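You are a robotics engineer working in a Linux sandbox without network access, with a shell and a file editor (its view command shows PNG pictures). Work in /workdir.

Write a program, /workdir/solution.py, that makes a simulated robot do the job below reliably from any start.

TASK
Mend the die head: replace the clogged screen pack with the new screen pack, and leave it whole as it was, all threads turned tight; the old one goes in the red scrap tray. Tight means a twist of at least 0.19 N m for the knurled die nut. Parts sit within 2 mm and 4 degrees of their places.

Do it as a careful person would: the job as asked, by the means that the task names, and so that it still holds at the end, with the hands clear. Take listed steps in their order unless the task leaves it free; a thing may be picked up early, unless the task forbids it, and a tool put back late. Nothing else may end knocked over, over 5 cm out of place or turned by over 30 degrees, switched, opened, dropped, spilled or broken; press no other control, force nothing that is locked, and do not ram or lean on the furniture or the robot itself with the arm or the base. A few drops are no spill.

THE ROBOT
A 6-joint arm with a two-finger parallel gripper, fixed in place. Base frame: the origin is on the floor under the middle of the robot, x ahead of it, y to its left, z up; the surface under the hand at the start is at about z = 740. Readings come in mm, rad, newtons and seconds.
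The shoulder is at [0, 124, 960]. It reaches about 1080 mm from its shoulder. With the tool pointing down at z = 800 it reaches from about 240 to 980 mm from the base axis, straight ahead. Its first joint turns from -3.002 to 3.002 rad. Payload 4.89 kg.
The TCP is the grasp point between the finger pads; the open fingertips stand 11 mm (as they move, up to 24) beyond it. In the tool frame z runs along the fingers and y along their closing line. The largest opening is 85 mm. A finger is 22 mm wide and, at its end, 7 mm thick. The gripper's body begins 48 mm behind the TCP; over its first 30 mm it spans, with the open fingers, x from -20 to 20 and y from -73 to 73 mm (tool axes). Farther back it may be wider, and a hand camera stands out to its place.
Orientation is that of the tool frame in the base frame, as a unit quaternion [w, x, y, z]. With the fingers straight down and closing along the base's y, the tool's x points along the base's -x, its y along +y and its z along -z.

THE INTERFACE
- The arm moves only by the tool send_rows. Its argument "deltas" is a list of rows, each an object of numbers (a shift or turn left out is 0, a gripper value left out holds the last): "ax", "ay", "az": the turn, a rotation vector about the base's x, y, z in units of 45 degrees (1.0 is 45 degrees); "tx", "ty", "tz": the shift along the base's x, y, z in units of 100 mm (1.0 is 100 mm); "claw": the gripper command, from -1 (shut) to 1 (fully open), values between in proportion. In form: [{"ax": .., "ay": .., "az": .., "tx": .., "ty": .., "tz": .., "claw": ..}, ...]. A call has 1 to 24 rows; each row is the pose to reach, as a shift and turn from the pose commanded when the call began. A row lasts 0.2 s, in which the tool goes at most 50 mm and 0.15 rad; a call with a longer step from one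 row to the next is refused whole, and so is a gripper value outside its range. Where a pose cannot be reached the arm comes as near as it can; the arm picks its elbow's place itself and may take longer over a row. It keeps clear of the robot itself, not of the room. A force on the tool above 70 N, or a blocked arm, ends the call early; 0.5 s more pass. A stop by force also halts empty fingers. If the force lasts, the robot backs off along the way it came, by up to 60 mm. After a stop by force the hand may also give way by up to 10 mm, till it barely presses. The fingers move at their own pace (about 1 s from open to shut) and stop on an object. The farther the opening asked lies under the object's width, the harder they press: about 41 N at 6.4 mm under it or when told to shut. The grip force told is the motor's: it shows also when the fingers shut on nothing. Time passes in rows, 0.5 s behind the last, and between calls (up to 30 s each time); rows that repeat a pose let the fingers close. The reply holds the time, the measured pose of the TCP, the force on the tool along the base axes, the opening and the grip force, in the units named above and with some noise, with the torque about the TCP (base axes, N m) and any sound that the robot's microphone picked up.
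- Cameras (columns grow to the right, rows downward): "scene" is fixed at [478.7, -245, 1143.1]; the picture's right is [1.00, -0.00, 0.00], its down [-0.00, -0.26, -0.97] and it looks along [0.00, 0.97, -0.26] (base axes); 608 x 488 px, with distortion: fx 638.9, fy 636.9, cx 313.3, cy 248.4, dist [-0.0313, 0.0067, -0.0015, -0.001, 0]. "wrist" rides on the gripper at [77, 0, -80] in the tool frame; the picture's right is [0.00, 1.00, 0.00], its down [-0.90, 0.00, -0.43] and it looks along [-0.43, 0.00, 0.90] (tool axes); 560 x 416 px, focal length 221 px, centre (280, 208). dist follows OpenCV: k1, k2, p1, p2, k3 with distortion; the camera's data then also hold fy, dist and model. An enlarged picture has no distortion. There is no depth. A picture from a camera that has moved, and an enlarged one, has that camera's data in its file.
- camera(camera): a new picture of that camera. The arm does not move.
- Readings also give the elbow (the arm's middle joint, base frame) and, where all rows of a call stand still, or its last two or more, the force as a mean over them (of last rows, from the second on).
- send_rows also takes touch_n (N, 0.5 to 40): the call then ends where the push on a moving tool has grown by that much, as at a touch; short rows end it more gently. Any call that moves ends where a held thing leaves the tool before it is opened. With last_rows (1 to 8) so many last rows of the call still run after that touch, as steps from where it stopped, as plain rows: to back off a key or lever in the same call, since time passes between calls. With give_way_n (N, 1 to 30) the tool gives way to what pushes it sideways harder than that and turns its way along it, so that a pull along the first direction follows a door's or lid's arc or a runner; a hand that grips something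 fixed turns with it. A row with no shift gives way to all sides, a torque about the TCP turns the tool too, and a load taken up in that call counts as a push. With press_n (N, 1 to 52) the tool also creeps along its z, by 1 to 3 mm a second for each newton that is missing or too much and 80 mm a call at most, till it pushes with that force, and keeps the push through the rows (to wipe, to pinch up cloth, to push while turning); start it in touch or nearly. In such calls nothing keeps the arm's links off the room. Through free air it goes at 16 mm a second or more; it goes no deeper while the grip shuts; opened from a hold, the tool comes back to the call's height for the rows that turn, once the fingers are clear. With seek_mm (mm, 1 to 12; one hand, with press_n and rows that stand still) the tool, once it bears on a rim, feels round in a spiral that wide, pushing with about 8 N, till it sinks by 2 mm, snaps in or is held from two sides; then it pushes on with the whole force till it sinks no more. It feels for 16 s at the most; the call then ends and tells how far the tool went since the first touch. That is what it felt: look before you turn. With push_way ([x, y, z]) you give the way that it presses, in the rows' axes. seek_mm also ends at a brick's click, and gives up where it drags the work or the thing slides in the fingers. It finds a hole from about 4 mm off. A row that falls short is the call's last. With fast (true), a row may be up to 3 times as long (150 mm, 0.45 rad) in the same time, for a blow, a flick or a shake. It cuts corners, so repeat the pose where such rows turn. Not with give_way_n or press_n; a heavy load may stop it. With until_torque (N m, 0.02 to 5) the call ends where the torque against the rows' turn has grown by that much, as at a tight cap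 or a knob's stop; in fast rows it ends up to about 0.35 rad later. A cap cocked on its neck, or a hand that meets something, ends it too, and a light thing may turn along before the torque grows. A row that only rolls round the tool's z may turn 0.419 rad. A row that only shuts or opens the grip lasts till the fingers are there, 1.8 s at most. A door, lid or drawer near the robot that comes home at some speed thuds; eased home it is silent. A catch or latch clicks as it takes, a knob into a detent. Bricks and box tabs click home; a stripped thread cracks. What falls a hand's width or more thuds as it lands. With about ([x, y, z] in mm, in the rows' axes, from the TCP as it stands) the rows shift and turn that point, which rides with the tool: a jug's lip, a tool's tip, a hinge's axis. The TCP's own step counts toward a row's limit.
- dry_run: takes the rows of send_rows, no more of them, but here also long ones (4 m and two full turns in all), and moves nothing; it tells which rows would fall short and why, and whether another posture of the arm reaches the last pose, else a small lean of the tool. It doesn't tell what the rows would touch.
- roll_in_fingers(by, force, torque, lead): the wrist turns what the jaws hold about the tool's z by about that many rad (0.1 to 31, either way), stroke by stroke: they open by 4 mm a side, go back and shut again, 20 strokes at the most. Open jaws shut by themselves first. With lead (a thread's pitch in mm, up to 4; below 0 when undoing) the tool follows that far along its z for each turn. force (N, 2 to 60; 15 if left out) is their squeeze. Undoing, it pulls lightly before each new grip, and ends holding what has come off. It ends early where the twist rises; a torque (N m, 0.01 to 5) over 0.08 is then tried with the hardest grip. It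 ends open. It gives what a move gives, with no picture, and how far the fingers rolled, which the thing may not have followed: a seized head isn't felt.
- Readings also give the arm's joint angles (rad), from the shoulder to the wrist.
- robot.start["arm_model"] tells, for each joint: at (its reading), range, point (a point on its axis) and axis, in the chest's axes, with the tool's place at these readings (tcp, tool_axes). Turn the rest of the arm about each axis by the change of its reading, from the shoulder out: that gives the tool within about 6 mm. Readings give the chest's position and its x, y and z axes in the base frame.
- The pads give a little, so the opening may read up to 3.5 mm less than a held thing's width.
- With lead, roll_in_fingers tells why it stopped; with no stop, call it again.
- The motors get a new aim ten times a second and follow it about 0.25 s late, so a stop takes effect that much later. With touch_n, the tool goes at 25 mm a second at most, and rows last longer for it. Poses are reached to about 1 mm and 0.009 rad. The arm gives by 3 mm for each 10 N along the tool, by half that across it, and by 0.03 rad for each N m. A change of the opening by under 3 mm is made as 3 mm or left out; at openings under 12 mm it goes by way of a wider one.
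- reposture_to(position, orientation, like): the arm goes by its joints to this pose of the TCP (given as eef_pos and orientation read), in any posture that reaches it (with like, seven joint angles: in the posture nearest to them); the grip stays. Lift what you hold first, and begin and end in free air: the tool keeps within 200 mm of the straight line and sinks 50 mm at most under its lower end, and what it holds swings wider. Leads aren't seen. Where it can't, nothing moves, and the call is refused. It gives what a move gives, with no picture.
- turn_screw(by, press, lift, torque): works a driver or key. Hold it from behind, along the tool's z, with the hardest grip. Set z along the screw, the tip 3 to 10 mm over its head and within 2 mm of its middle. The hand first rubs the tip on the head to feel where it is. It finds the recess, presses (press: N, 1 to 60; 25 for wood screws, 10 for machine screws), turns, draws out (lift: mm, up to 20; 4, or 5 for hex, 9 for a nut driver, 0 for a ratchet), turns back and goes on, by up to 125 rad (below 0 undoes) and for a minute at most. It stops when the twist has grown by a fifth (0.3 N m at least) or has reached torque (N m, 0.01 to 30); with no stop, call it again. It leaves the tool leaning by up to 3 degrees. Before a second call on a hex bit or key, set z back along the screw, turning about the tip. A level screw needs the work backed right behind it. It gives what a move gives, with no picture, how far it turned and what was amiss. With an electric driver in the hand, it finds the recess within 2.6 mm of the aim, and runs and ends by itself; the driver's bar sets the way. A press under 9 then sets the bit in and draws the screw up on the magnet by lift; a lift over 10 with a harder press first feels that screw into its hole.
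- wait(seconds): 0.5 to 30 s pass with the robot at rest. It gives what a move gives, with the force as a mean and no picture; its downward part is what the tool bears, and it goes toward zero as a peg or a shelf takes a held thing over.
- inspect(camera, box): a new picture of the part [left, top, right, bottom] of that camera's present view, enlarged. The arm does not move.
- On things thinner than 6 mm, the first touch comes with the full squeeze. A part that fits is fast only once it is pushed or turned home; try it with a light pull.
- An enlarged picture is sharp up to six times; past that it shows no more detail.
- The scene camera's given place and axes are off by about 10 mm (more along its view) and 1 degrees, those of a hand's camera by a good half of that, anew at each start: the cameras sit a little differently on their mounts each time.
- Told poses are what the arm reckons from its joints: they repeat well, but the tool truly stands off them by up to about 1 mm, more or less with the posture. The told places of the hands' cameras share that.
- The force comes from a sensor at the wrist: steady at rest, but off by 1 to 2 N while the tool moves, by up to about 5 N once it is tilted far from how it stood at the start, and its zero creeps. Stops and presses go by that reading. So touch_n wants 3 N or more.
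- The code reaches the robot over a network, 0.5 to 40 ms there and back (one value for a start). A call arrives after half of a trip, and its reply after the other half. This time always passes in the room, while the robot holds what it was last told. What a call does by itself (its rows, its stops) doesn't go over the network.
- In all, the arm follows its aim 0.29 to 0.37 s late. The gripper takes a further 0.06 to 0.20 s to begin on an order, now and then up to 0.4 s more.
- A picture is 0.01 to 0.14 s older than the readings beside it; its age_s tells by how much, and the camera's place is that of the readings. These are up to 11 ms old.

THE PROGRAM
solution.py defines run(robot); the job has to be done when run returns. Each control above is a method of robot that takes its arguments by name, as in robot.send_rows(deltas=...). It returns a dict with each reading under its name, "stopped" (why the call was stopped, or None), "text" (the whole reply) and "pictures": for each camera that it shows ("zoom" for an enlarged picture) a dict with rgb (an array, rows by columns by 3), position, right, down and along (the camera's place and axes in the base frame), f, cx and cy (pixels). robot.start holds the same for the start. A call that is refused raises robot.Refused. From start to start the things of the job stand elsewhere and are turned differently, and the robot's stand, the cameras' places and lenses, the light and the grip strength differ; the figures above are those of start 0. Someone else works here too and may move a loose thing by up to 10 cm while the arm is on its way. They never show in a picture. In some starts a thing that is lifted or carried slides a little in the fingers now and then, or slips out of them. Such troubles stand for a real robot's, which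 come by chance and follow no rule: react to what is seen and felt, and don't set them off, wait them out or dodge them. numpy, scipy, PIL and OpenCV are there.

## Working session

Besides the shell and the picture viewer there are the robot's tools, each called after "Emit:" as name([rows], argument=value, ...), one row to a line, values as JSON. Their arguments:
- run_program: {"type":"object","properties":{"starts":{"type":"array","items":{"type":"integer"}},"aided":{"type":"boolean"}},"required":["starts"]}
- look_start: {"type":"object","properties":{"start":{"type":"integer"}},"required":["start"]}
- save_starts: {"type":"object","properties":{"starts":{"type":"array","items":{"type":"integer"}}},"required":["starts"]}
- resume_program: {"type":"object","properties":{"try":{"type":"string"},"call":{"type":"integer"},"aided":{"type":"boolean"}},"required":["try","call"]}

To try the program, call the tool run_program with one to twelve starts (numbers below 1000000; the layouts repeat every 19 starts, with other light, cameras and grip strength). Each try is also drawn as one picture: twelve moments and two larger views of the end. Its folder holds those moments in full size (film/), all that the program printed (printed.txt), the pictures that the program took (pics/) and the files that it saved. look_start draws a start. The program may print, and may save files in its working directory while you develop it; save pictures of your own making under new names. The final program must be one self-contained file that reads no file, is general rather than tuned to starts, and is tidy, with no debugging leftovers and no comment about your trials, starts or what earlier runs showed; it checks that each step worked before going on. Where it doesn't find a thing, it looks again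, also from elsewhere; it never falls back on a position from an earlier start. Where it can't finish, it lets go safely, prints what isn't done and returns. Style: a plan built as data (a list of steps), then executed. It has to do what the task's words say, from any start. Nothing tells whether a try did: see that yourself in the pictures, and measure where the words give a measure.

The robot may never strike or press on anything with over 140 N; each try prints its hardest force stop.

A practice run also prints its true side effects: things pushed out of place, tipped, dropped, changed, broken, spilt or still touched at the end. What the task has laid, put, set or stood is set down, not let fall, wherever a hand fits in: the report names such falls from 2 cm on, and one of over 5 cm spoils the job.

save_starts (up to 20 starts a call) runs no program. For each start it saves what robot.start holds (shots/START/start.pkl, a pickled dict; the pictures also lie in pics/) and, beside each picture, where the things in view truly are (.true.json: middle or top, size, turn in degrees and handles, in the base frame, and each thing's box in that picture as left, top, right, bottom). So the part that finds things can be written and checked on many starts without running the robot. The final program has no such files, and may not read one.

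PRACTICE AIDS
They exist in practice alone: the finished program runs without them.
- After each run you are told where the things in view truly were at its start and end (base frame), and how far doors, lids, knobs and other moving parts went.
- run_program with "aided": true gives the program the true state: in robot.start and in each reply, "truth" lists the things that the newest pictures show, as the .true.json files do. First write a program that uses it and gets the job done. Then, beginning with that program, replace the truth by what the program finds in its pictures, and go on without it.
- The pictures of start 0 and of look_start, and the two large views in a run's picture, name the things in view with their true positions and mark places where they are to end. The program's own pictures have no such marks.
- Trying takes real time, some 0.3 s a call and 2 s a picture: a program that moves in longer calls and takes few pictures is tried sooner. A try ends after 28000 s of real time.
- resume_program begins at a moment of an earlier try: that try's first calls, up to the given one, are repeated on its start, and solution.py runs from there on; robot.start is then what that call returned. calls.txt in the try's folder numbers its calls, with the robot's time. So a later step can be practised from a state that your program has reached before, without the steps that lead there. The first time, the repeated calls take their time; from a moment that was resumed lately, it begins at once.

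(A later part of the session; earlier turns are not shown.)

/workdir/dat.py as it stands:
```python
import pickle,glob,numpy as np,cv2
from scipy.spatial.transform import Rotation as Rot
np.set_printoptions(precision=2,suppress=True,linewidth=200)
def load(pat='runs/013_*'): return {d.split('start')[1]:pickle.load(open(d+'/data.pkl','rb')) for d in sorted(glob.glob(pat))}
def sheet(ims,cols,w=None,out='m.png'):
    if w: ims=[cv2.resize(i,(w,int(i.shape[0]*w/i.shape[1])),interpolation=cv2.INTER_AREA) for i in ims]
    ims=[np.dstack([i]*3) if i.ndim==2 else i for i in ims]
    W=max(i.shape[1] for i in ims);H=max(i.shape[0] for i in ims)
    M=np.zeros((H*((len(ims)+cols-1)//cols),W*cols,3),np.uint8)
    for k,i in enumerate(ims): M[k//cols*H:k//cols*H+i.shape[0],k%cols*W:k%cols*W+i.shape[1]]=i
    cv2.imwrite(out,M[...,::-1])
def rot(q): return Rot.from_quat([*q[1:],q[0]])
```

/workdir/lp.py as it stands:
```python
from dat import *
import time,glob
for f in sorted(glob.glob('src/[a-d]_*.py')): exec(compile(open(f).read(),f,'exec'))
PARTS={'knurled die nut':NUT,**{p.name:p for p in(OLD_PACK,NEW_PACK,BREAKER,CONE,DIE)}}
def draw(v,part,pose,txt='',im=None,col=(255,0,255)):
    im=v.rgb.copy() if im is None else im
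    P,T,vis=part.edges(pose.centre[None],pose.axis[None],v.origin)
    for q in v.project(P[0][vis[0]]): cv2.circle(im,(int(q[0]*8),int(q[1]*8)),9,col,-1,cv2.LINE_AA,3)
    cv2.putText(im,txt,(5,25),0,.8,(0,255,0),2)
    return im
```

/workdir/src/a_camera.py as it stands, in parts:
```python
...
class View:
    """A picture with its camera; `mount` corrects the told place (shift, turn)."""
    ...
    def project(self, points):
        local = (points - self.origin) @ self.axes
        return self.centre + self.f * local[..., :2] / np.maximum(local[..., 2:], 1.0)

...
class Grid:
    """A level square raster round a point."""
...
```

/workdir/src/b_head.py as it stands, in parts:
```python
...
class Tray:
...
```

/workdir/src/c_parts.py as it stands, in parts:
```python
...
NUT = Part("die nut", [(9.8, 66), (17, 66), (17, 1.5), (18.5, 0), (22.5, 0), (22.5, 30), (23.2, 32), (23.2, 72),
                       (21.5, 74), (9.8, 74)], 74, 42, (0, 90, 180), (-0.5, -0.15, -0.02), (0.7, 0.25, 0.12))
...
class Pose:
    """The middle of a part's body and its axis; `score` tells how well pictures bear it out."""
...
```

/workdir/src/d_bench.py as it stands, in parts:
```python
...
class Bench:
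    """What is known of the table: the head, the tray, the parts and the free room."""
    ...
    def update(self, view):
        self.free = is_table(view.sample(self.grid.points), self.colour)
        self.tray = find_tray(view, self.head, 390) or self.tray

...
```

Emit:
run_program(starts=[3001,3002,3003,3004,3005,3006,3007,3008,3009,3010,3011,3012], aided=true)

```text
start 3001: the program ran to its end; ended at 327 s after 165 calls; force stops 0; side effects: die screen old on the floor; die nut on the floor; die screen old was dropped, not set down; picture: runs/016_start3001/film.png
truly, at the start (base frame, mm): new screen pack middle [641.0, 427.0, 748.0], turned 53.0 degrees; brass die middle [655.0, 561.0, 848.0], turned -45.0 degrees; knurled die nut middle [655.0, 561.0, 811.0], turned -45.0 degrees
truly, at the end (base frame, mm): new screen pack middle [634.0, 424.0, 748.0], turned 59.0 degrees; breaker plate middle [563.0, 720.0, 750.0], turned -69.0 degrees; flow cone middle [797.0, 421.0, 750.0], turned -83.0 degrees; brass die middle [640.0, 490.0, 752.0], turned -131.0 degrees; clogged screen pack middle [-572.0, 629.0, 16.0], turned -30.0 degrees; die scrap top [477.0, 697.0, 744.0], turned -71.0 degrees; red scrap tray middle [477.0, 697.0, 755.0], turned -71.0 degrees; white sensor lead middle [349.0, 892.0, 743.0]; yellow sensor lead middle [275.0, 817.0, 743.0]; die head leaflet middle [789.0, 674.0, 873.0], turned -41.0 degrees; white sensor plug middle [230.0, 980.0, 746.0], turned -153.0 degrees; white sensor plug middle [261.0, 1012.0, 746.0], turned 67.0 degrees; yellow sensor plug middle [187.0, 937.0, 746.0], turned -139.0 degrees; yellow sensor plug middle [156.0, 906.0, 746.0], turned -139.0 degrees; empty spool middle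 [718.0, 1118.0, 963.0], turned 138.0 degrees; empty spool middle [788.0, 1047.0, 791.0], turned -45.0 degrees

start 3002: the program ran to its end; ended at 419 s after 198 calls; force stops 0; side effects: clogged screen pack was let fall 5 cm into its place; picture: runs/016_start3002/film.png
truly, at the start (base frame, mm): new screen pack middle [472.0, 507.0, 748.0], turned 119.0 degrees; brass die middle [584.0, 561.0, 848.0], turned -45.0 degrees; knurled die nut middle [584.0, 561.0, 811.0], turned -45.0 degrees
truly, at the end (base frame, mm):

start 3003: the program ran to its end; ended at 337 s after 175 calls; force stops 0; side effects: die screen old on the floor; picture: runs/016_start3003/film.png
truly, at the start (base frame, mm): new screen pack middle [621.0, 477.0, 748.0], turned 150.0 degrees; brass die middle [549.0, 667.0, 848.0], turned -45.0 degrees; knurled die nut middle [549.0, 667.0, 811.0], turned -45.0 degrees; die scrap top [384.0, 770.0, 744.0], turned -45.0 degrees
truly, at the end (base frame, mm):

start 3004: the program crashed; ended at 365 s after 174 calls; force stops 0; side effects: die nozzle on the floor; clogged screen pack was let fall 4 cm into its place; picture: runs/016_start3004/film.png
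truly, at the start (base frame, mm): new screen pack middle [688.0, 587.0, 748.0], turned -77.0 degrees; brass die middle [620.0, 667.0, 848.0], turned -45.0 degrees; knurled die nut middle [620.0, 667.0, 811.0], turned -45.0 degrees; die scrap top [473.0, 733.0, 744.0], turned -31.0 degrees
truly, at the end (base frame, mm): new screen pack middle [712.0, 562.0, 748.0], turned -45.0 degrees; breaker plate middle [722.0, 595.0, 756.0], turned -93.0 degrees; flow cone middle [379.0, 881.0, 750.0], turned 55.0 degrees; knurled die nut middle [634.0, 764.0, 764.0], turned -128.0 degrees; clogged screen pack middle [574.0, 723.0, 750.0], turned 103.0 degrees; die scrap top [339.0, 795.0, 744.0], turned 19.0 degrees; red scrap tray middle [339.0, 795.0, 755.0], turned 19.0 degrees; white sensor lead middle [314.0, 998.0, 743.0]; yellow sensor lead middle [242.0, 929.0, 743.0]; die head leaflet middle [788.0, 773.0, 873.0], turned -50.0 degrees; white sensor plug middle [195.0, 1086.0, 746.0], turned -153.0 degrees; white sensor plug middle [226.0, 1118.0, 746.0], turned 67.0 degrees; yellow sensor plug middle [151.0, 1044.0, 746.0], turned 77.0 degrees; yellow sensor plug middle [118.0, 1014.0, 746.0], turned -141.0 degrees
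Traceback (most recent call last):
  File "solution.py", line 1319, in run
    job.survey()
    ~~~~~~~~~~^^
  File "solution.py", line 878, in survey
    bench.loose[part] = self.seek(part, views)
                        ~~~~~~~~~^^^^^^^^^^^^^
  File "solution.py", line 889, in seek
    close = [self.view_from(self.station(rough.centre, offset, z), rough.centre, part.height + 25)
             ~~~~~~~~~~~~~~^^^^^^^^^^^^^^^^^^^^^^^^^^^^^^^^^^^^^^^^^^^^^^^^^^^^^^^^^^^^^^^^^^^^^^^
  File "solution.py", line 829, in view_from
    self.hover(station)
    ~~~~~~~~~~^^^^^^^^^
  File "solution.py", line 813, in hover
    self.arm.move(goal.at(max(clear_z, goal.position[2])), step=25 if self.hold else 40)
    ~~~~~~~~~~~~~^^^^^^^^^^^^^^^^^^^^^^^^^^^^^^^^^^^^^^^^^^^^^^^^^^^^^^^^^^^^^^^^^^^^^^^
  File "solution.py", line 736, in move
    raise Mishap("the arm does not get to its pose")
<run_path>.Mishap: the arm does not get to its pose

start 3005: the program ran to its end; ended at 323 s after 164 calls; force stops 0; side effects: die nozzle on the floor; die screen old was dropped, not set down; clogged screen pack was let fall 5 cm into its place; picture: runs/016_start3005/film.png
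truly, at the start (base frame, mm): new screen pack middle [553.0, 706.0, 748.0], turned 125.0 degrees; brass die middle [655.0, 632.0, 848.0], turned -45.0 degrees; knurled die nut middle [655.0, 632.0, 811.0], turned -45.0 degrees; die scrap top [468.0, 769.0, 744.0], turned -59.0 degrees; red scrap tray middle [468.0, 769.0, 755.0], turned -59.0 degrees
truly, at the end (base frame, mm):

start 3006: the program crashed; ended at 365 s after 175 calls; force stops 0; side effects: die nut on the floor; clogged screen pack was let fall 5 cm into its place; picture: runs/016_start3006/film.png
truly, at the start (base frame, mm): new screen pack middle [728.0, 494.0, 748.0], turned 27.0 degrees; brass die middle [690.0, 596.0, 848.0], turned -45.0 degrees; knurled die nut middle [690.0, 596.0, 811.0], turned -45.0 degrees; die scrap top [549.0, 685.0, 744.0], turned -74.0 degrees
truly, at the end (base frame, mm): new screen pack middle [728.0, 494.0, 748.0], turned 27.0 degrees; breaker plate middle [657.0, 679.0, 749.0], turned -7.0 degrees; flow cone middle [620.0, 644.0, 754.0], turned -58.0 degrees; brass die middle [623.0, 504.0, 752.0], turned 172.0 degrees; clogged screen pack middle [649.0, 654.0, 757.0], turned 97.0 degrees; die scrap top [541.0, 684.0, 744.0], turned -79.0 degrees; die head leaflet middle [843.0, 708.0, 873.0], turned -47.0 degrees; red scrap tray middle [541.0, 684.0, 755.0], turned -79.0 degrees
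Traceback (most recent call last):
  File "solution.py", line 1319, in run
    job.survey()
    ~~~~~~~~~~^^
  File "solution.py", line 878, in survey
    bench.loose[part] = self.seek(part, views)
                        ~~~~~~~~~^^^^^^^^^^^^^
  File "solution.py", line 889, in seek
    close = [self.view_from(self.station(rough.centre, offset, z), rough.centre, part.height + 25)
             ~~~~~~~~~~~~~~^^^^^^^^^^^^^^^^^^^^^^^^^^^^^^^^^^^^^^^^^^^^^^^^^^^^^^^^^^^^^^^^^^^^^^^
  File "solution.py", line 829, in view_from
    self.hover(station)
    ~~~~~~~~~~^^^^^^^^^
  File "solution.py", line 813, in hover
    self.arm.move(goal.at(max(clear_z, goal.position[2])), step=25 if self.hold else 40)
    ~~~~~~~~~~~~~^^^^^^^^^^^^^^^^^^^^^^^^^^^^^^^^^^^^^^^^^^^^^^^^^^^^^^^^^^^^^^^^^^^^^^^
  File "solution.py", line 736, in move
    raise Mishap("the arm does not get to its pose")
<run_path>.Mishap: the arm does not get to its pose

start 3007: the program ran to its end; ended at 215 s after 116 calls; force stops 0; side effects: none; picture: runs/016_start3007/film.png
truly, at the start (base frame, mm): new screen pack middle [518.0, 652.0, 748.0], turned 0.0 degrees; brass die middle [620.0, 596.0, 848.0], turned -45.0 degrees; knurled die nut middle [620.0, 596.0, 811.0], turned -45.0 degrees; die scrap top [452.0, 742.0, 744.0], turned -43.0 degrees; red scrap tray middle [452.0, 742.0, 755.0], turned -43.0 degrees
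truly, at the end (base frame, mm): new screen pack middle [518.0, 652.0, 748.0], turned 0.0 degrees; breaker plate middle [654.0, 578.0, 774.0], turned 158.0 degrees; flow cone middle [670.0, 568.0, 769.0], turned 176.0 degrees; brass die middle [707.0, 541.0, 762.0], turned 161.0 degrees; knurled die nut middle [703.0, 545.0, 768.0], turned 25.0 degrees; clogged screen pack middle [649.0, 581.0, 786.0], turned 159.0 degrees; die scrap top [452.0, 742.0, 744.0], turned -43.0 degrees; red scrap tray middle [452.0, 742.0, 755.0], turned -43.0 degrees; die head leaflet middle [766.0, 705.0, 873.0], turned -48.0 degrees; yellow sensor lead middle [240.0, 853.0, 743.0]; white sensor lead middle [314.0, 927.0, 743.0]

start 3008: the program ran to its end; ended at 346 s after 175 calls; force stops 0; side effects: die screen old was dropped, not set down; clogged screen pack was let fall 6 cm into its place; picture: runs/016_start3008/film.png
truly, at the start (base frame, mm): new screen pack middle [591.0, 489.0, 748.0], turned 60.0 degrees; brass die middle [620.0, 597.0, 848.0], turned -45.0 degrees; knurled die nut middle [620.0, 597.0, 811.0], turned -45.0 degrees; die scrap top [467.0, 651.0, 744.0], turned -29.0 degrees; yellow sensor lead middle [240.0, 853.0, 743.0]; yellow sensor plug middle [120.0, 942.0, 746.0], turned -139.0 degrees; red scrap tray middle [467.0, 651.0, 755.0], turned -29.0 degrees; yellow sensor plug middle [151.0, 973.0, 746.0], turned -139.0 degrees; white sensor lead middle [314.0, 927.0, 743.0]
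truly, at the end (base frame, mm): new screen pack middle [591.0, 489.0, 748.0], turned 60.0 degrees; breaker plate middle [546.0, 662.0, 749.0], turned 163.0 degrees; flow cone middle [683.0, 521.0, 750.0], turned -45.0 degrees; brass die middle [555.0, 736.0, 752.0], turned -139.0 degrees; knurled die nut middle [751.0, 465.0, 777.0], turned -27.0 degrees; clogged screen pack middle [568.0, 545.0, 748.0], turned -44.0 degrees; die scrap top [455.0, 657.0, 744.0], turned -19.0 degrees; red scrap tray middle [455.0, 657.0, 755.0], turned -19.0 degrees; die head leaflet middle [758.0, 704.0, 873.0], turned -42.0 degrees; yellow sensor lead middle [240.0, 853.0, 743.0]; white sensor lead middle [314.0, 927.0, 743.0]

start 3009: the program crashed; ended at 175 s after 104 calls; force stops 0; side effects: die nut is still touched; die nozzle is still touched; picture: runs/016_start3009/film.png
truly, at the start (base frame, mm): new screen pack middle [712.0, 484.0, 748.0], turned 1.0 degrees; brass die middle [690.0, 596.0, 848.0], turned -45.0 degrees; knurled die nut middle [690.0, 596.0, 811.0], turned -45.0 degrees; die scrap top [552.0, 694.0, 744.0], turned -58.0 degrees; red scrap tray middle [552.0, 694.0, 755.0], turned -58.0 degrees
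truly, at the end (base frame, mm): new screen pack middle [712.0, 484.0, 748.0], turned 1.0 degrees; brass die middle [690.0, 596.0, 848.0], turned -43.0 degrees; knurled die nut middle [690.0, 596.0, 819.0], turned 124.0 degrees; die scrap top [552.0, 694.0, 744.0], turned -58.0 degrees; die head leaflet middle [821.0, 697.0, 873.0], turned -49.0 degrees; red scrap tray middle [552.0, 694.0, 755.0], turned -58.0 degrees
Traceback (most recent call last):
  File "solution.py", line 1307, in run
    arm.grip(part.open_width); job.hover(hand); arm.move(hand,within=.5); arm.grip(part.grip_width)
                                                ~~~~~~~~^^^^^^^^^^^^^^^^
  File "solution.py", line 732, in move
    raise Mishap(f"a move was stopped: {self.reading['stopped']}")
<run_path>.Mishap: a move was stopped: stopped in row 2: the held thing left the tool; the commanded pose is now the measured one

start 3010: the program ran to its end; ended at 356 s after 183 calls; force stops 0; side effects: die cone on the floor; clogged screen pack was let fall 5 cm into its place; picture: runs/016_start3010/film.png
truly, at the start (base frame, mm): new screen pack middle [649.0, 565.0, 748.0], turned -84.0 degrees; brass die middle [549.0, 667.0, 848.0], turned -45.0 degrees; knurled die nut middle [549.0, 667.0, 811.0], turned -45.0 degrees; die scrap top [392.0, 804.0, 744.0], turned -31.0 degrees
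truly, at the end (base frame, mm):

start 3011: the program ran to its end; ended at 246 s after 115 calls; force stops 0; side effects: none; picture: runs/016_start3011/film.png
truly, at the start (base frame, mm): new screen pack middle [627.0, 455.0, 748.0], turned -31.0 degrees; brass die middle [584.0, 561.0, 848.0], turned -45.0 degrees; knurled die nut middle [584.0, 561.0, 811.0], turned -45.0 degrees; die scrap top [409.0, 704.0, 744.0], turned -34.0 degrees
truly, at the end (base frame, mm): new screen pack middle [627.0, 455.0, 748.0], turned -31.0 degrees; brass die middle [492.0, 503.0, 760.0], turned -55.0 degrees; knurled die nut middle [523.0, 521.0, 773.0], turned 125.0 degrees; die scrap top [409.0, 704.0, 744.0], turned -34.0 degrees; red scrap tray middle [409.0, 704.0, 755.0], turned -34.0 degrees; die head leaflet middle [742.0, 653.0, 873.0], turned -46.0 degrees; white sensor lead middle [279.0, 891.0, 743.0]; yellow sensor lead middle [205.0, 817.0, 743.0]

start 3012: the program ran to its end; ended at 352 s after 167 calls; force stops 0; side effects: die screen old was dropped, not set down; clogged screen pack was let fall 6 cm into its place; picture: runs/016_start3012/film.png
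truly, at the start (base frame, mm): new screen pack middle [673.0, 524.0, 748.0], turned -156.0 degrees; brass die middle [549.0, 667.0, 848.0], turned -45.0 degrees; knurled die nut middle [549.0, 667.0, 811.0], turned -45.0 degrees; die scrap top [386.0, 781.0, 744.0], turned -21.0 degrees
truly, at the end (base frame, mm): new screen pack middle [673.0, 524.0, 748.0], turned -156.0 degrees; breaker plate middle [371.0, 731.0, 750.0], turned 59.0 degrees; flow cone middle [402.0, 738.0, 756.0], turned 133.0 degrees; knurled die nut middle [549.0, 486.0, 763.0], turned 105.0 degrees; clogged screen pack middle [652.0, 587.0, 748.0], turned -29.0 degrees; die scrap top [338.0, 819.0, 744.0], turned -19.0 degrees; die head leaflet middle [701.0, 781.0, 873.0], turned -42.0 degrees; red scrap tray middle [338.0, 819.0, 755.0], turned -19.0 degrees
```

```bash
cd /workdir; for d in runs/016_*; do echo ${d#*start} $(grep -h bench $d/log.txt | awk '{print $NF}'); grep -h -E "DROP|missing" $d/log.txt | cut -c13- | sed 's/  */ /g' | tr '\n' ';'; echo; done; grep -h RES runs/016_*/log.txt | grep -v "new screen" | cut -c12- | sed 's/  */ /g'
```

```text
3001 74.25223976338384
die nut th 180 r 47 v 20 -> (array([-156., 13., -716.]), 90);brass die th 270 r 26 v 60 -> (array([-61., -41., 12.]), 111);flow cone th 270 r 71 v 20 -> (array([ 2., -200., 10.]), 0);breaker p th 90 r 22 v 125 -> (array([ 47., 177., 10.]), 180);clogged s th 270 r 50 v 20 -> (array([-822., 912., -724.]), 90);
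3002 73.18585284383724
die nut th 180 r 52 v 60 -> (array([-87., 1., 37.]), 0);brass die th 90 r 37 v 60 -> (array([ -4., 242., 12.]), 111);flow cone th 90 r 33 v 60 -> None;breaker p th 180 r 18 v 60 -> None;clogged s th 180 r 53 v 20 -> None;
3003 75.31102532265777
die nut th 180 r 68 v 125 -> (array([-691., 1., -657.]), 180);brass die th 90 r 53 v 60 -> (array([-84., 153., 18.]), 0);flow cone th 90 r 57 v 20 -> (array([ 32., 102., 10.]), 0);breaker p th 180 r 17 v 60 -> (array([ 1., -0., 70.]), 0);clogged s th 270 r 44 v 125 -> None;
3004 73.18966785668607
die nut th 90 r 33 v 60 -> (array([78., 59., 24.]), 90);brass die th 180 r 26 v 20 -> (array([ 54., 280., -722.]), 0);flow cone th 90 r 32 v 125 -> (array([-21., 321., 10.]), 0);breaker p th 270 r 57 v 20 -> (array([ 22., -123., 16.]), 90);clogged s th 90 r 25 v 60 -> (array([ 7., 72., 10.]), 166);
3005 91.2164362914724
die nut th 180 r 56 v 125 -> (array([-742., 130., -671.]), 90);brass die th 270 r 31 v 125 -> (array([ 2., 0., 108.]), 0);flow cone th 180 r 65 v 20 -> None;breaker p th 270 r 57 v 60 -> None;clogged s th 270 r 71 v 20 -> None;
3006 90.15838020500377
die nut th 180 r 41 v 125 -> (array([-683., -167., -716.]), 90);brass die th 180 r 21 v 20 -> (array([-113., -17., 12.]), 111);flow cone th 270 r 13 v 60 -> (array([ 0., -1., 84.]), 0);breaker p th 90 r 71 v 60 -> (array([35., 82., 9.]), 0);clogged s th 90 r 59 v 125 -> (array([12., 70., 17.]), 180);
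3007 84.85193418267744
die nut th 270 r 18 v 125 -> (array([ 22., -95., 28.]), 98);ng brass die;ng flow cone;ng breaker plate;ng clogged screen pack;
3008 73.27838469952549
die nut th 270 r 70 v 60 -> (array([ -2., -186., 37.]), 180);brass die th 90 r 67 v 125 -> (array([ 11., 100., 12.]), 111);flow cone th 270 r 60 v 60 -> (array([-10., -98., 10.]), 0);breaker p th 90 r 71 v 20 -> (array([-6., 98., 9.]), 180);clogged s th 180 r 75 v 20 -> (array([-73., 0., 8.]), 0);
3009 66.82506214201409
die nut th 270 r 11 v 60 -> (array([-1., -0., 79.]), 0);brass die th 90 r 14 v 20 -> (array([ -1., -0., 108.]), 0);flow cone th 270 r 73 v 125 -> None;
3010 90.15799559438702
die nut th 90 r 67 v 125 -> (array([ 8., 301., 27.]), 90);brass die th 90 r 44 v 60 -> (array([ 1., 196., 18.]), 0);flow cone th 180 r 58 v 60 -> (array([ 257., 247., -726.]), 139);breaker p th 90 r 56 v 60 -> (array([ 15., 130., 9.]), 0);clogged s th 180 r 25 v 60 -> None;
3011 79.62725009317597
die nut th 180 r 15 v 20 -> (array([-72., 15., 33.]), 107);ng brass die;ng flow cone;ng breaker plate;ng clogged screen pack;
3012 89.09808891122489
die nut th 180 r 62 v 125 -> (array([-63., -4., 36.]), 115);ng brass die;flow cone th 90 r 64 v 60 -> (array([-53., 162., 16.]), 90);breaker p th 90 r 50 v 20 -> (array([-81., 171., 10.]), 180);clogged s th 270 r 38 v 60 -> (array([ 16., -129., 8.]), 0);
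die nut Pose([635.9 548.6 786.2] tilt 70 az 47 s 0.98) ([535.0, 461.0, 24.0], 90)
brass die Pose([627.9 492.8 755.5] tilt 112 az -13 s 2.07) ([640.0, 490.0, 752.0], 111)
flow cone Pose([796.7 420.6 748. ] tilt 0 az 0 s 2.89) ([797.0, 421.0, 750.0], 0)
breaker plate Pose([562.1 719.4 752. ] tilt 180 az 0 s 2.44) ([563.0, 720.0, 750.0], 180)
clogged screen pack None ([-572.0, 629.0, 16.0], 90)
die nut Pose([519. 498. 777.] tilt 0 az 0 s 2.01) ([521.0, 500.0, 777.0], 0)
brass die Pose([403.2 724.1 752.4] tilt 76 az 70 s 1.07) ([410.0, 729.0, 752.0], 111)
flow cone Pose([503.6 655.5 753. ] tilt 180 az 0 s 2.49) None
breaker plate Pose([517.2 724.9 754.6] tilt 77 az 47 s 1.11) None
clogged screen pack None None
die nut Pose([538.4 648.3 785. ] tilt 67 az 45 s 1.18) ([62.0, 177.0, 83.0], 180)
brass die Pose([381.1 714.7 745. ] tilt 0 az 0 s 1.67) ([381.0, 715.0, 758.0], 0)
flow cone Pose([499. 761.9 748. ] tilt 0 az 0 s 2.70) ([499.0, 762.0, 750.0], 0)
breaker plate Pose([626.2 602.9 752. ] tilt 180 az 0 s 2.42) ([550.0, 666.0, 819.0], 1)
clogged screen pack None None
die nut Pose([639.5 615.5 787.4] tilt 176 az 33 s 1.09) ([37.0, 200.0, 69.0], 90)
brass die None ([656.0, 632.0, 857.0], 0)
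flow cone Pose([577.7 548.2 753. ] tilt 180 az 0 s 2.77) None
breaker plate Pose([724.9 538.1 747. ] tilt 0 az 0 s 2.44) None
clogged screen pack None None
die nut Pose([598.3 588.7 783.4] tilt 69 az 44 s 0.98) ([703.0, 545.0, 768.0], 98)
die nut Pose([613.2 576.4 780.6] tilt 70 az 48 s 0.98) ([751.0, 465.0, 777.0], 180)
brass die Pose([547.4 745.7 756.8] tilt 112 az -48 s 1.85) ([555.0, 736.0, 752.0], 111)
flow cone Pose([683.8 521.2 748. ] tilt 0 az 0 s 3.12) ([683.0, 521.0, 750.0], 0)
breaker plate Pose([545.7 662.2 752. ] tilt 180 az 0 s 2.43) ([546.0, 662.0, 749.0], 180)
clogged screen pack Pose([568.3 545.3 746. ] tilt 0 az 0 s 1.58) ([568.0, 545.0, 748.0], 0)
die nut Pose([536.2 649.8 789.1] tilt 177 az 25 s 1.11) ([343.0, 885.0, 768.0], 90)
brass die Pose([413.2 806. 745. ] tilt 0 az 0 s 1.83) ([412.0, 806.0, 758.0], 0)
flow cone Pose([519.4 648.4 763.9] tilt 72 az 21 s 1.12) ([558.0, 1023.0, 14.0], 139)
breaker plate Pose([469.5 768. 747. ] tilt 0 az 0 s 3.28) ([469.0, 769.0, 749.0], 0)
clogged screen pack None None
die nut Pose([576.6 550.8 796. ] tilt 24 az -128 s 1.03) ([523.0, 521.0, 773.0], 107)
die nut Pose([532.5 652.9 787.6] tilt 176 az 114 s 1.07) ([549.0, 486.0, 763.0], 90)
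flow cone Pose([371.4 730.6 749.8] tilt 177 az -124 s 0.94) ([402.0, 738.0, 756.0], 90)
breaker plate Pose([535.6 489.9 760.2] tilt 88 az 104 s 1.11) ([371.0, 731.0, 750.0], 180)
clogged screen pack None ([652.0, 587.0, 748.0], 0)
```

```bash
cd /workdir && cat >> lp.py <<'E'
NAME={'die nut':'knurled die nut'}
BYNAME={p.name:p for p in PARTS.values()}
def mkbench(r):
    b=Bench.__new__(Bench); b.__dict__.update(r['bench']); b.grid=Grid(b.head,390,3); b.tray=Tray(*b.tray)
    b.stack=[BYNAME[n] for n in b.stack]; b.loose={BYNAME[n]:q and Pose(*q) for n,q in b.loose.items()}
    return b
def recs(pat):
    for d in sorted(glob.glob(pat)):
        try: R=pickle.load(open(d+'/data.pkl','rb'))
        except FileNotFoundError: continue
        for r in R:
            r['run']=d.split('start')[1]; r['views']=[View(p,r['mount']) for p in r['pics']]; r['T']=r['truth'].get(NAME.get(r['part'],r['part'])); yield r
E
python3 - <<'E'
from lp import *
ims=[];seen=set()
for r in recs('runs/016_*'):
    if r['kind']=='search' and r['part']=='die nut' and r['run'] not in seen:
        seen.add(r['run']); v=r['views'][0]
        im=draw(v,NUT,Pose(*r['out'][:2]),r['run']+' %.2f'%r['out'][2]); ims.append(cv2.resize(im[30:290,60:500],None,fx=1.4,fy=1.4,interpolation=cv2.INTER_CUBIC))
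sheet(ims,3)
E
```

```text
(no output)
```

View /workdir/m.png

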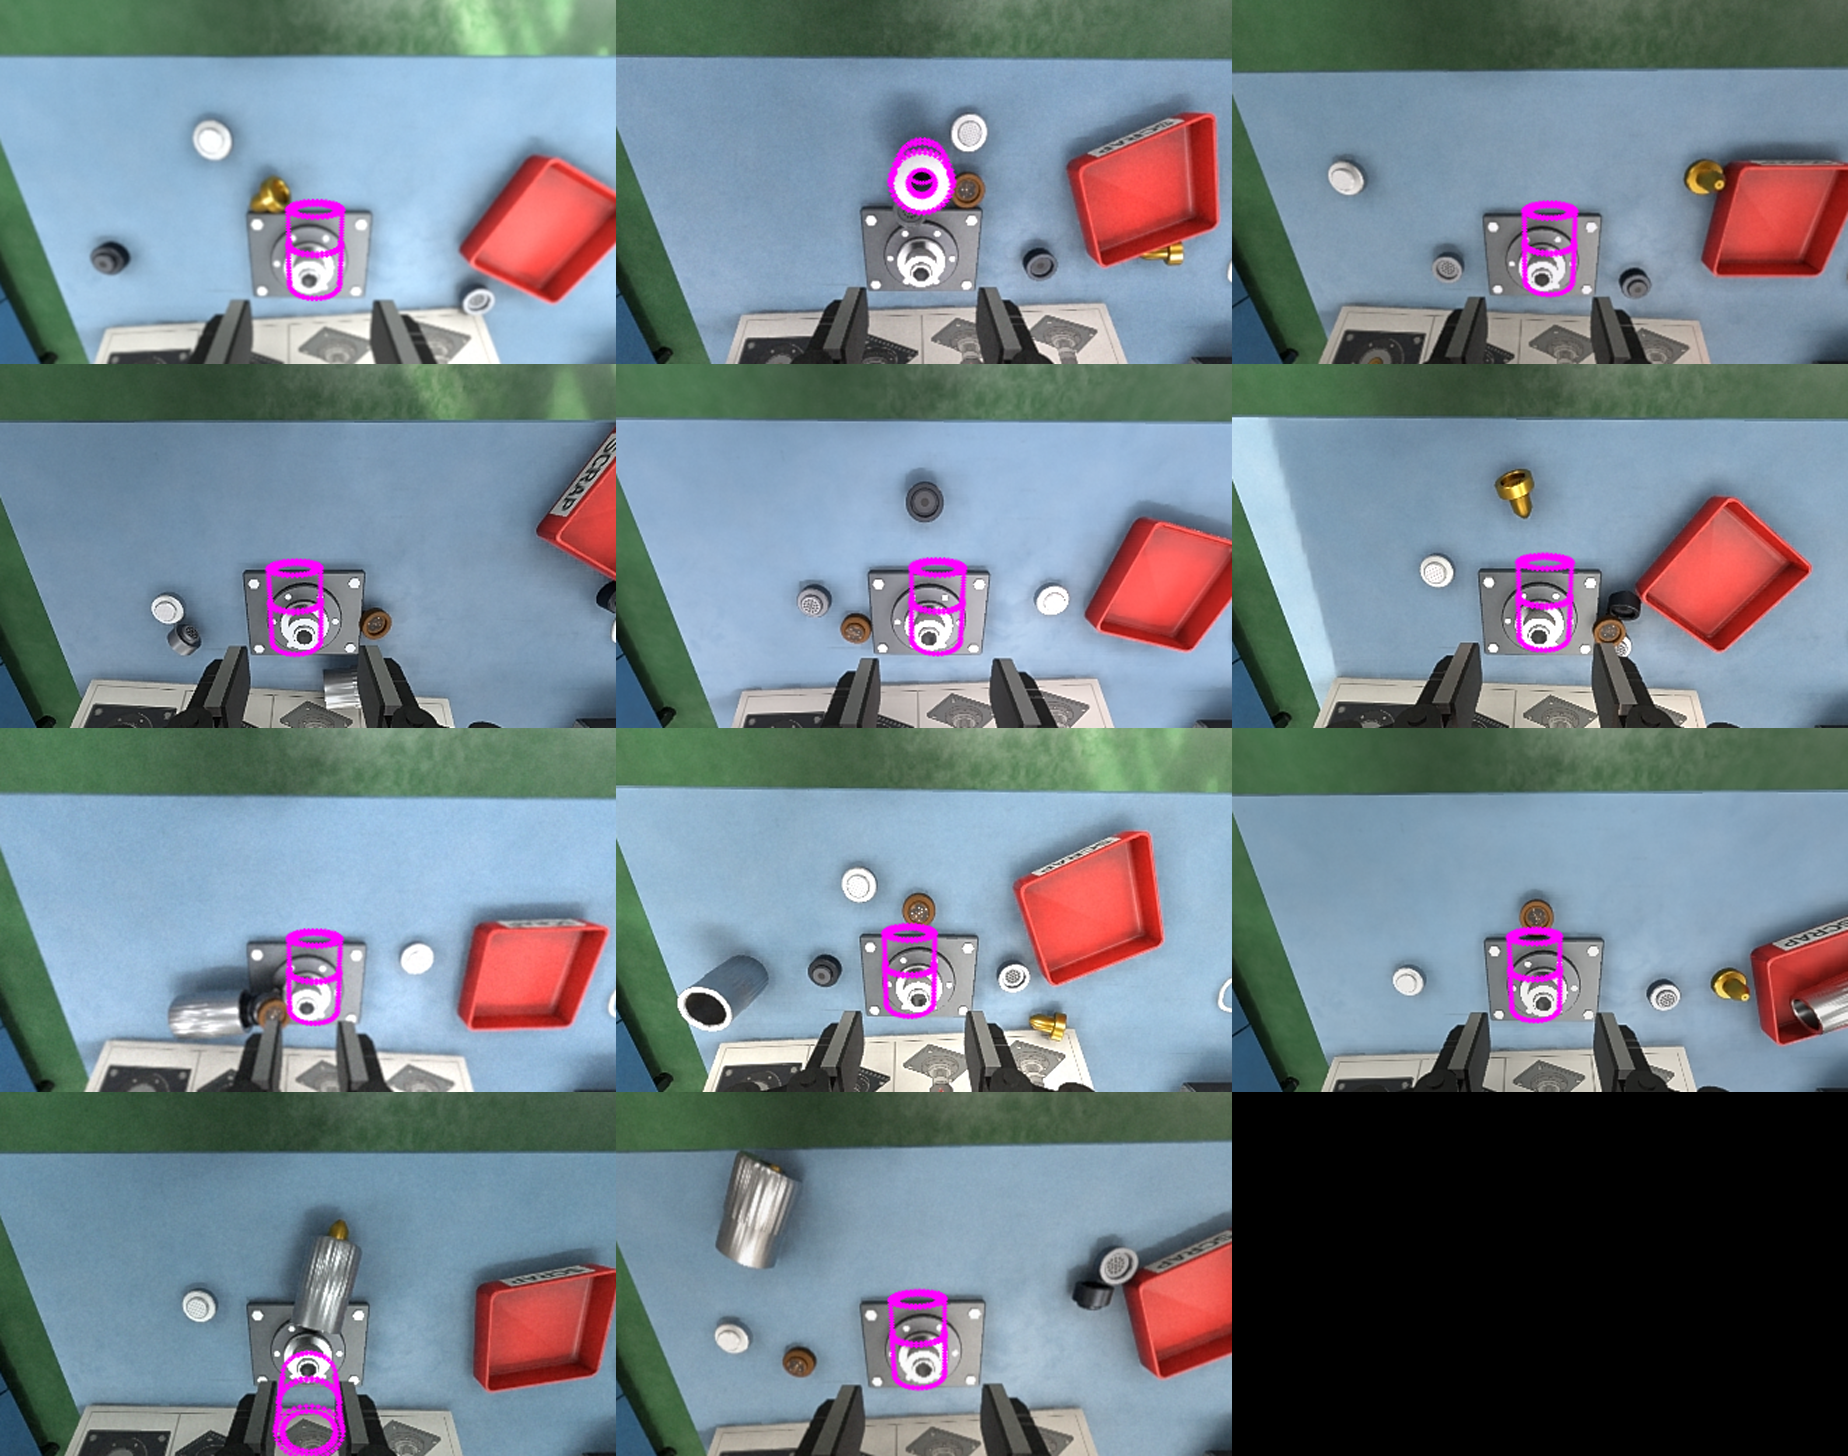

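```bash
cd /workdir && python3 - <<'E'
from lp import *
ims=[]
for r in recs('runs/016_*'):
    if r['kind']=='examine' and r['out'] and (r['run'],r['part']) in [('3001','breaker plate'),('3002','flow cone'),('3001','brass die'),('3002','brass die')]:
        p=BYNAME[r['part']]
        for v in r['views'][:2]:
            c=v.project(r['out'][0]).astype(int);sl=np.s_[max(0,c[1]-130):c[1]+130,max(0,c[0]-130):c[0]+130]
            ims+=[(255*(v.rgb[sl]/255)**.7).astype(np.uint8),draw(v,p,Pose(*r['out'][:2]))[sl]]
    if r['kind']=='search' and r['part']=='die nut' and r['run'] in('3008','3012') and not r['arg']:
        for v in r['views'][:2]:
            P=np.array(r['T']['centre'],float) if r['run']=='3008' else mkbench(r).head+mkbench(r).axes@[-130,-135,23]
            c=v.project(P).astype(int);ims.append(cv2.resize(v.rgb[max(0,c[1]-50):c[1]+50,max(0,c[0]-50):c[0]+50],(260,260),interpolation=cv2.INTER_CUBIC))
sheet(ims,7)
E
```

```text
(no output)
```

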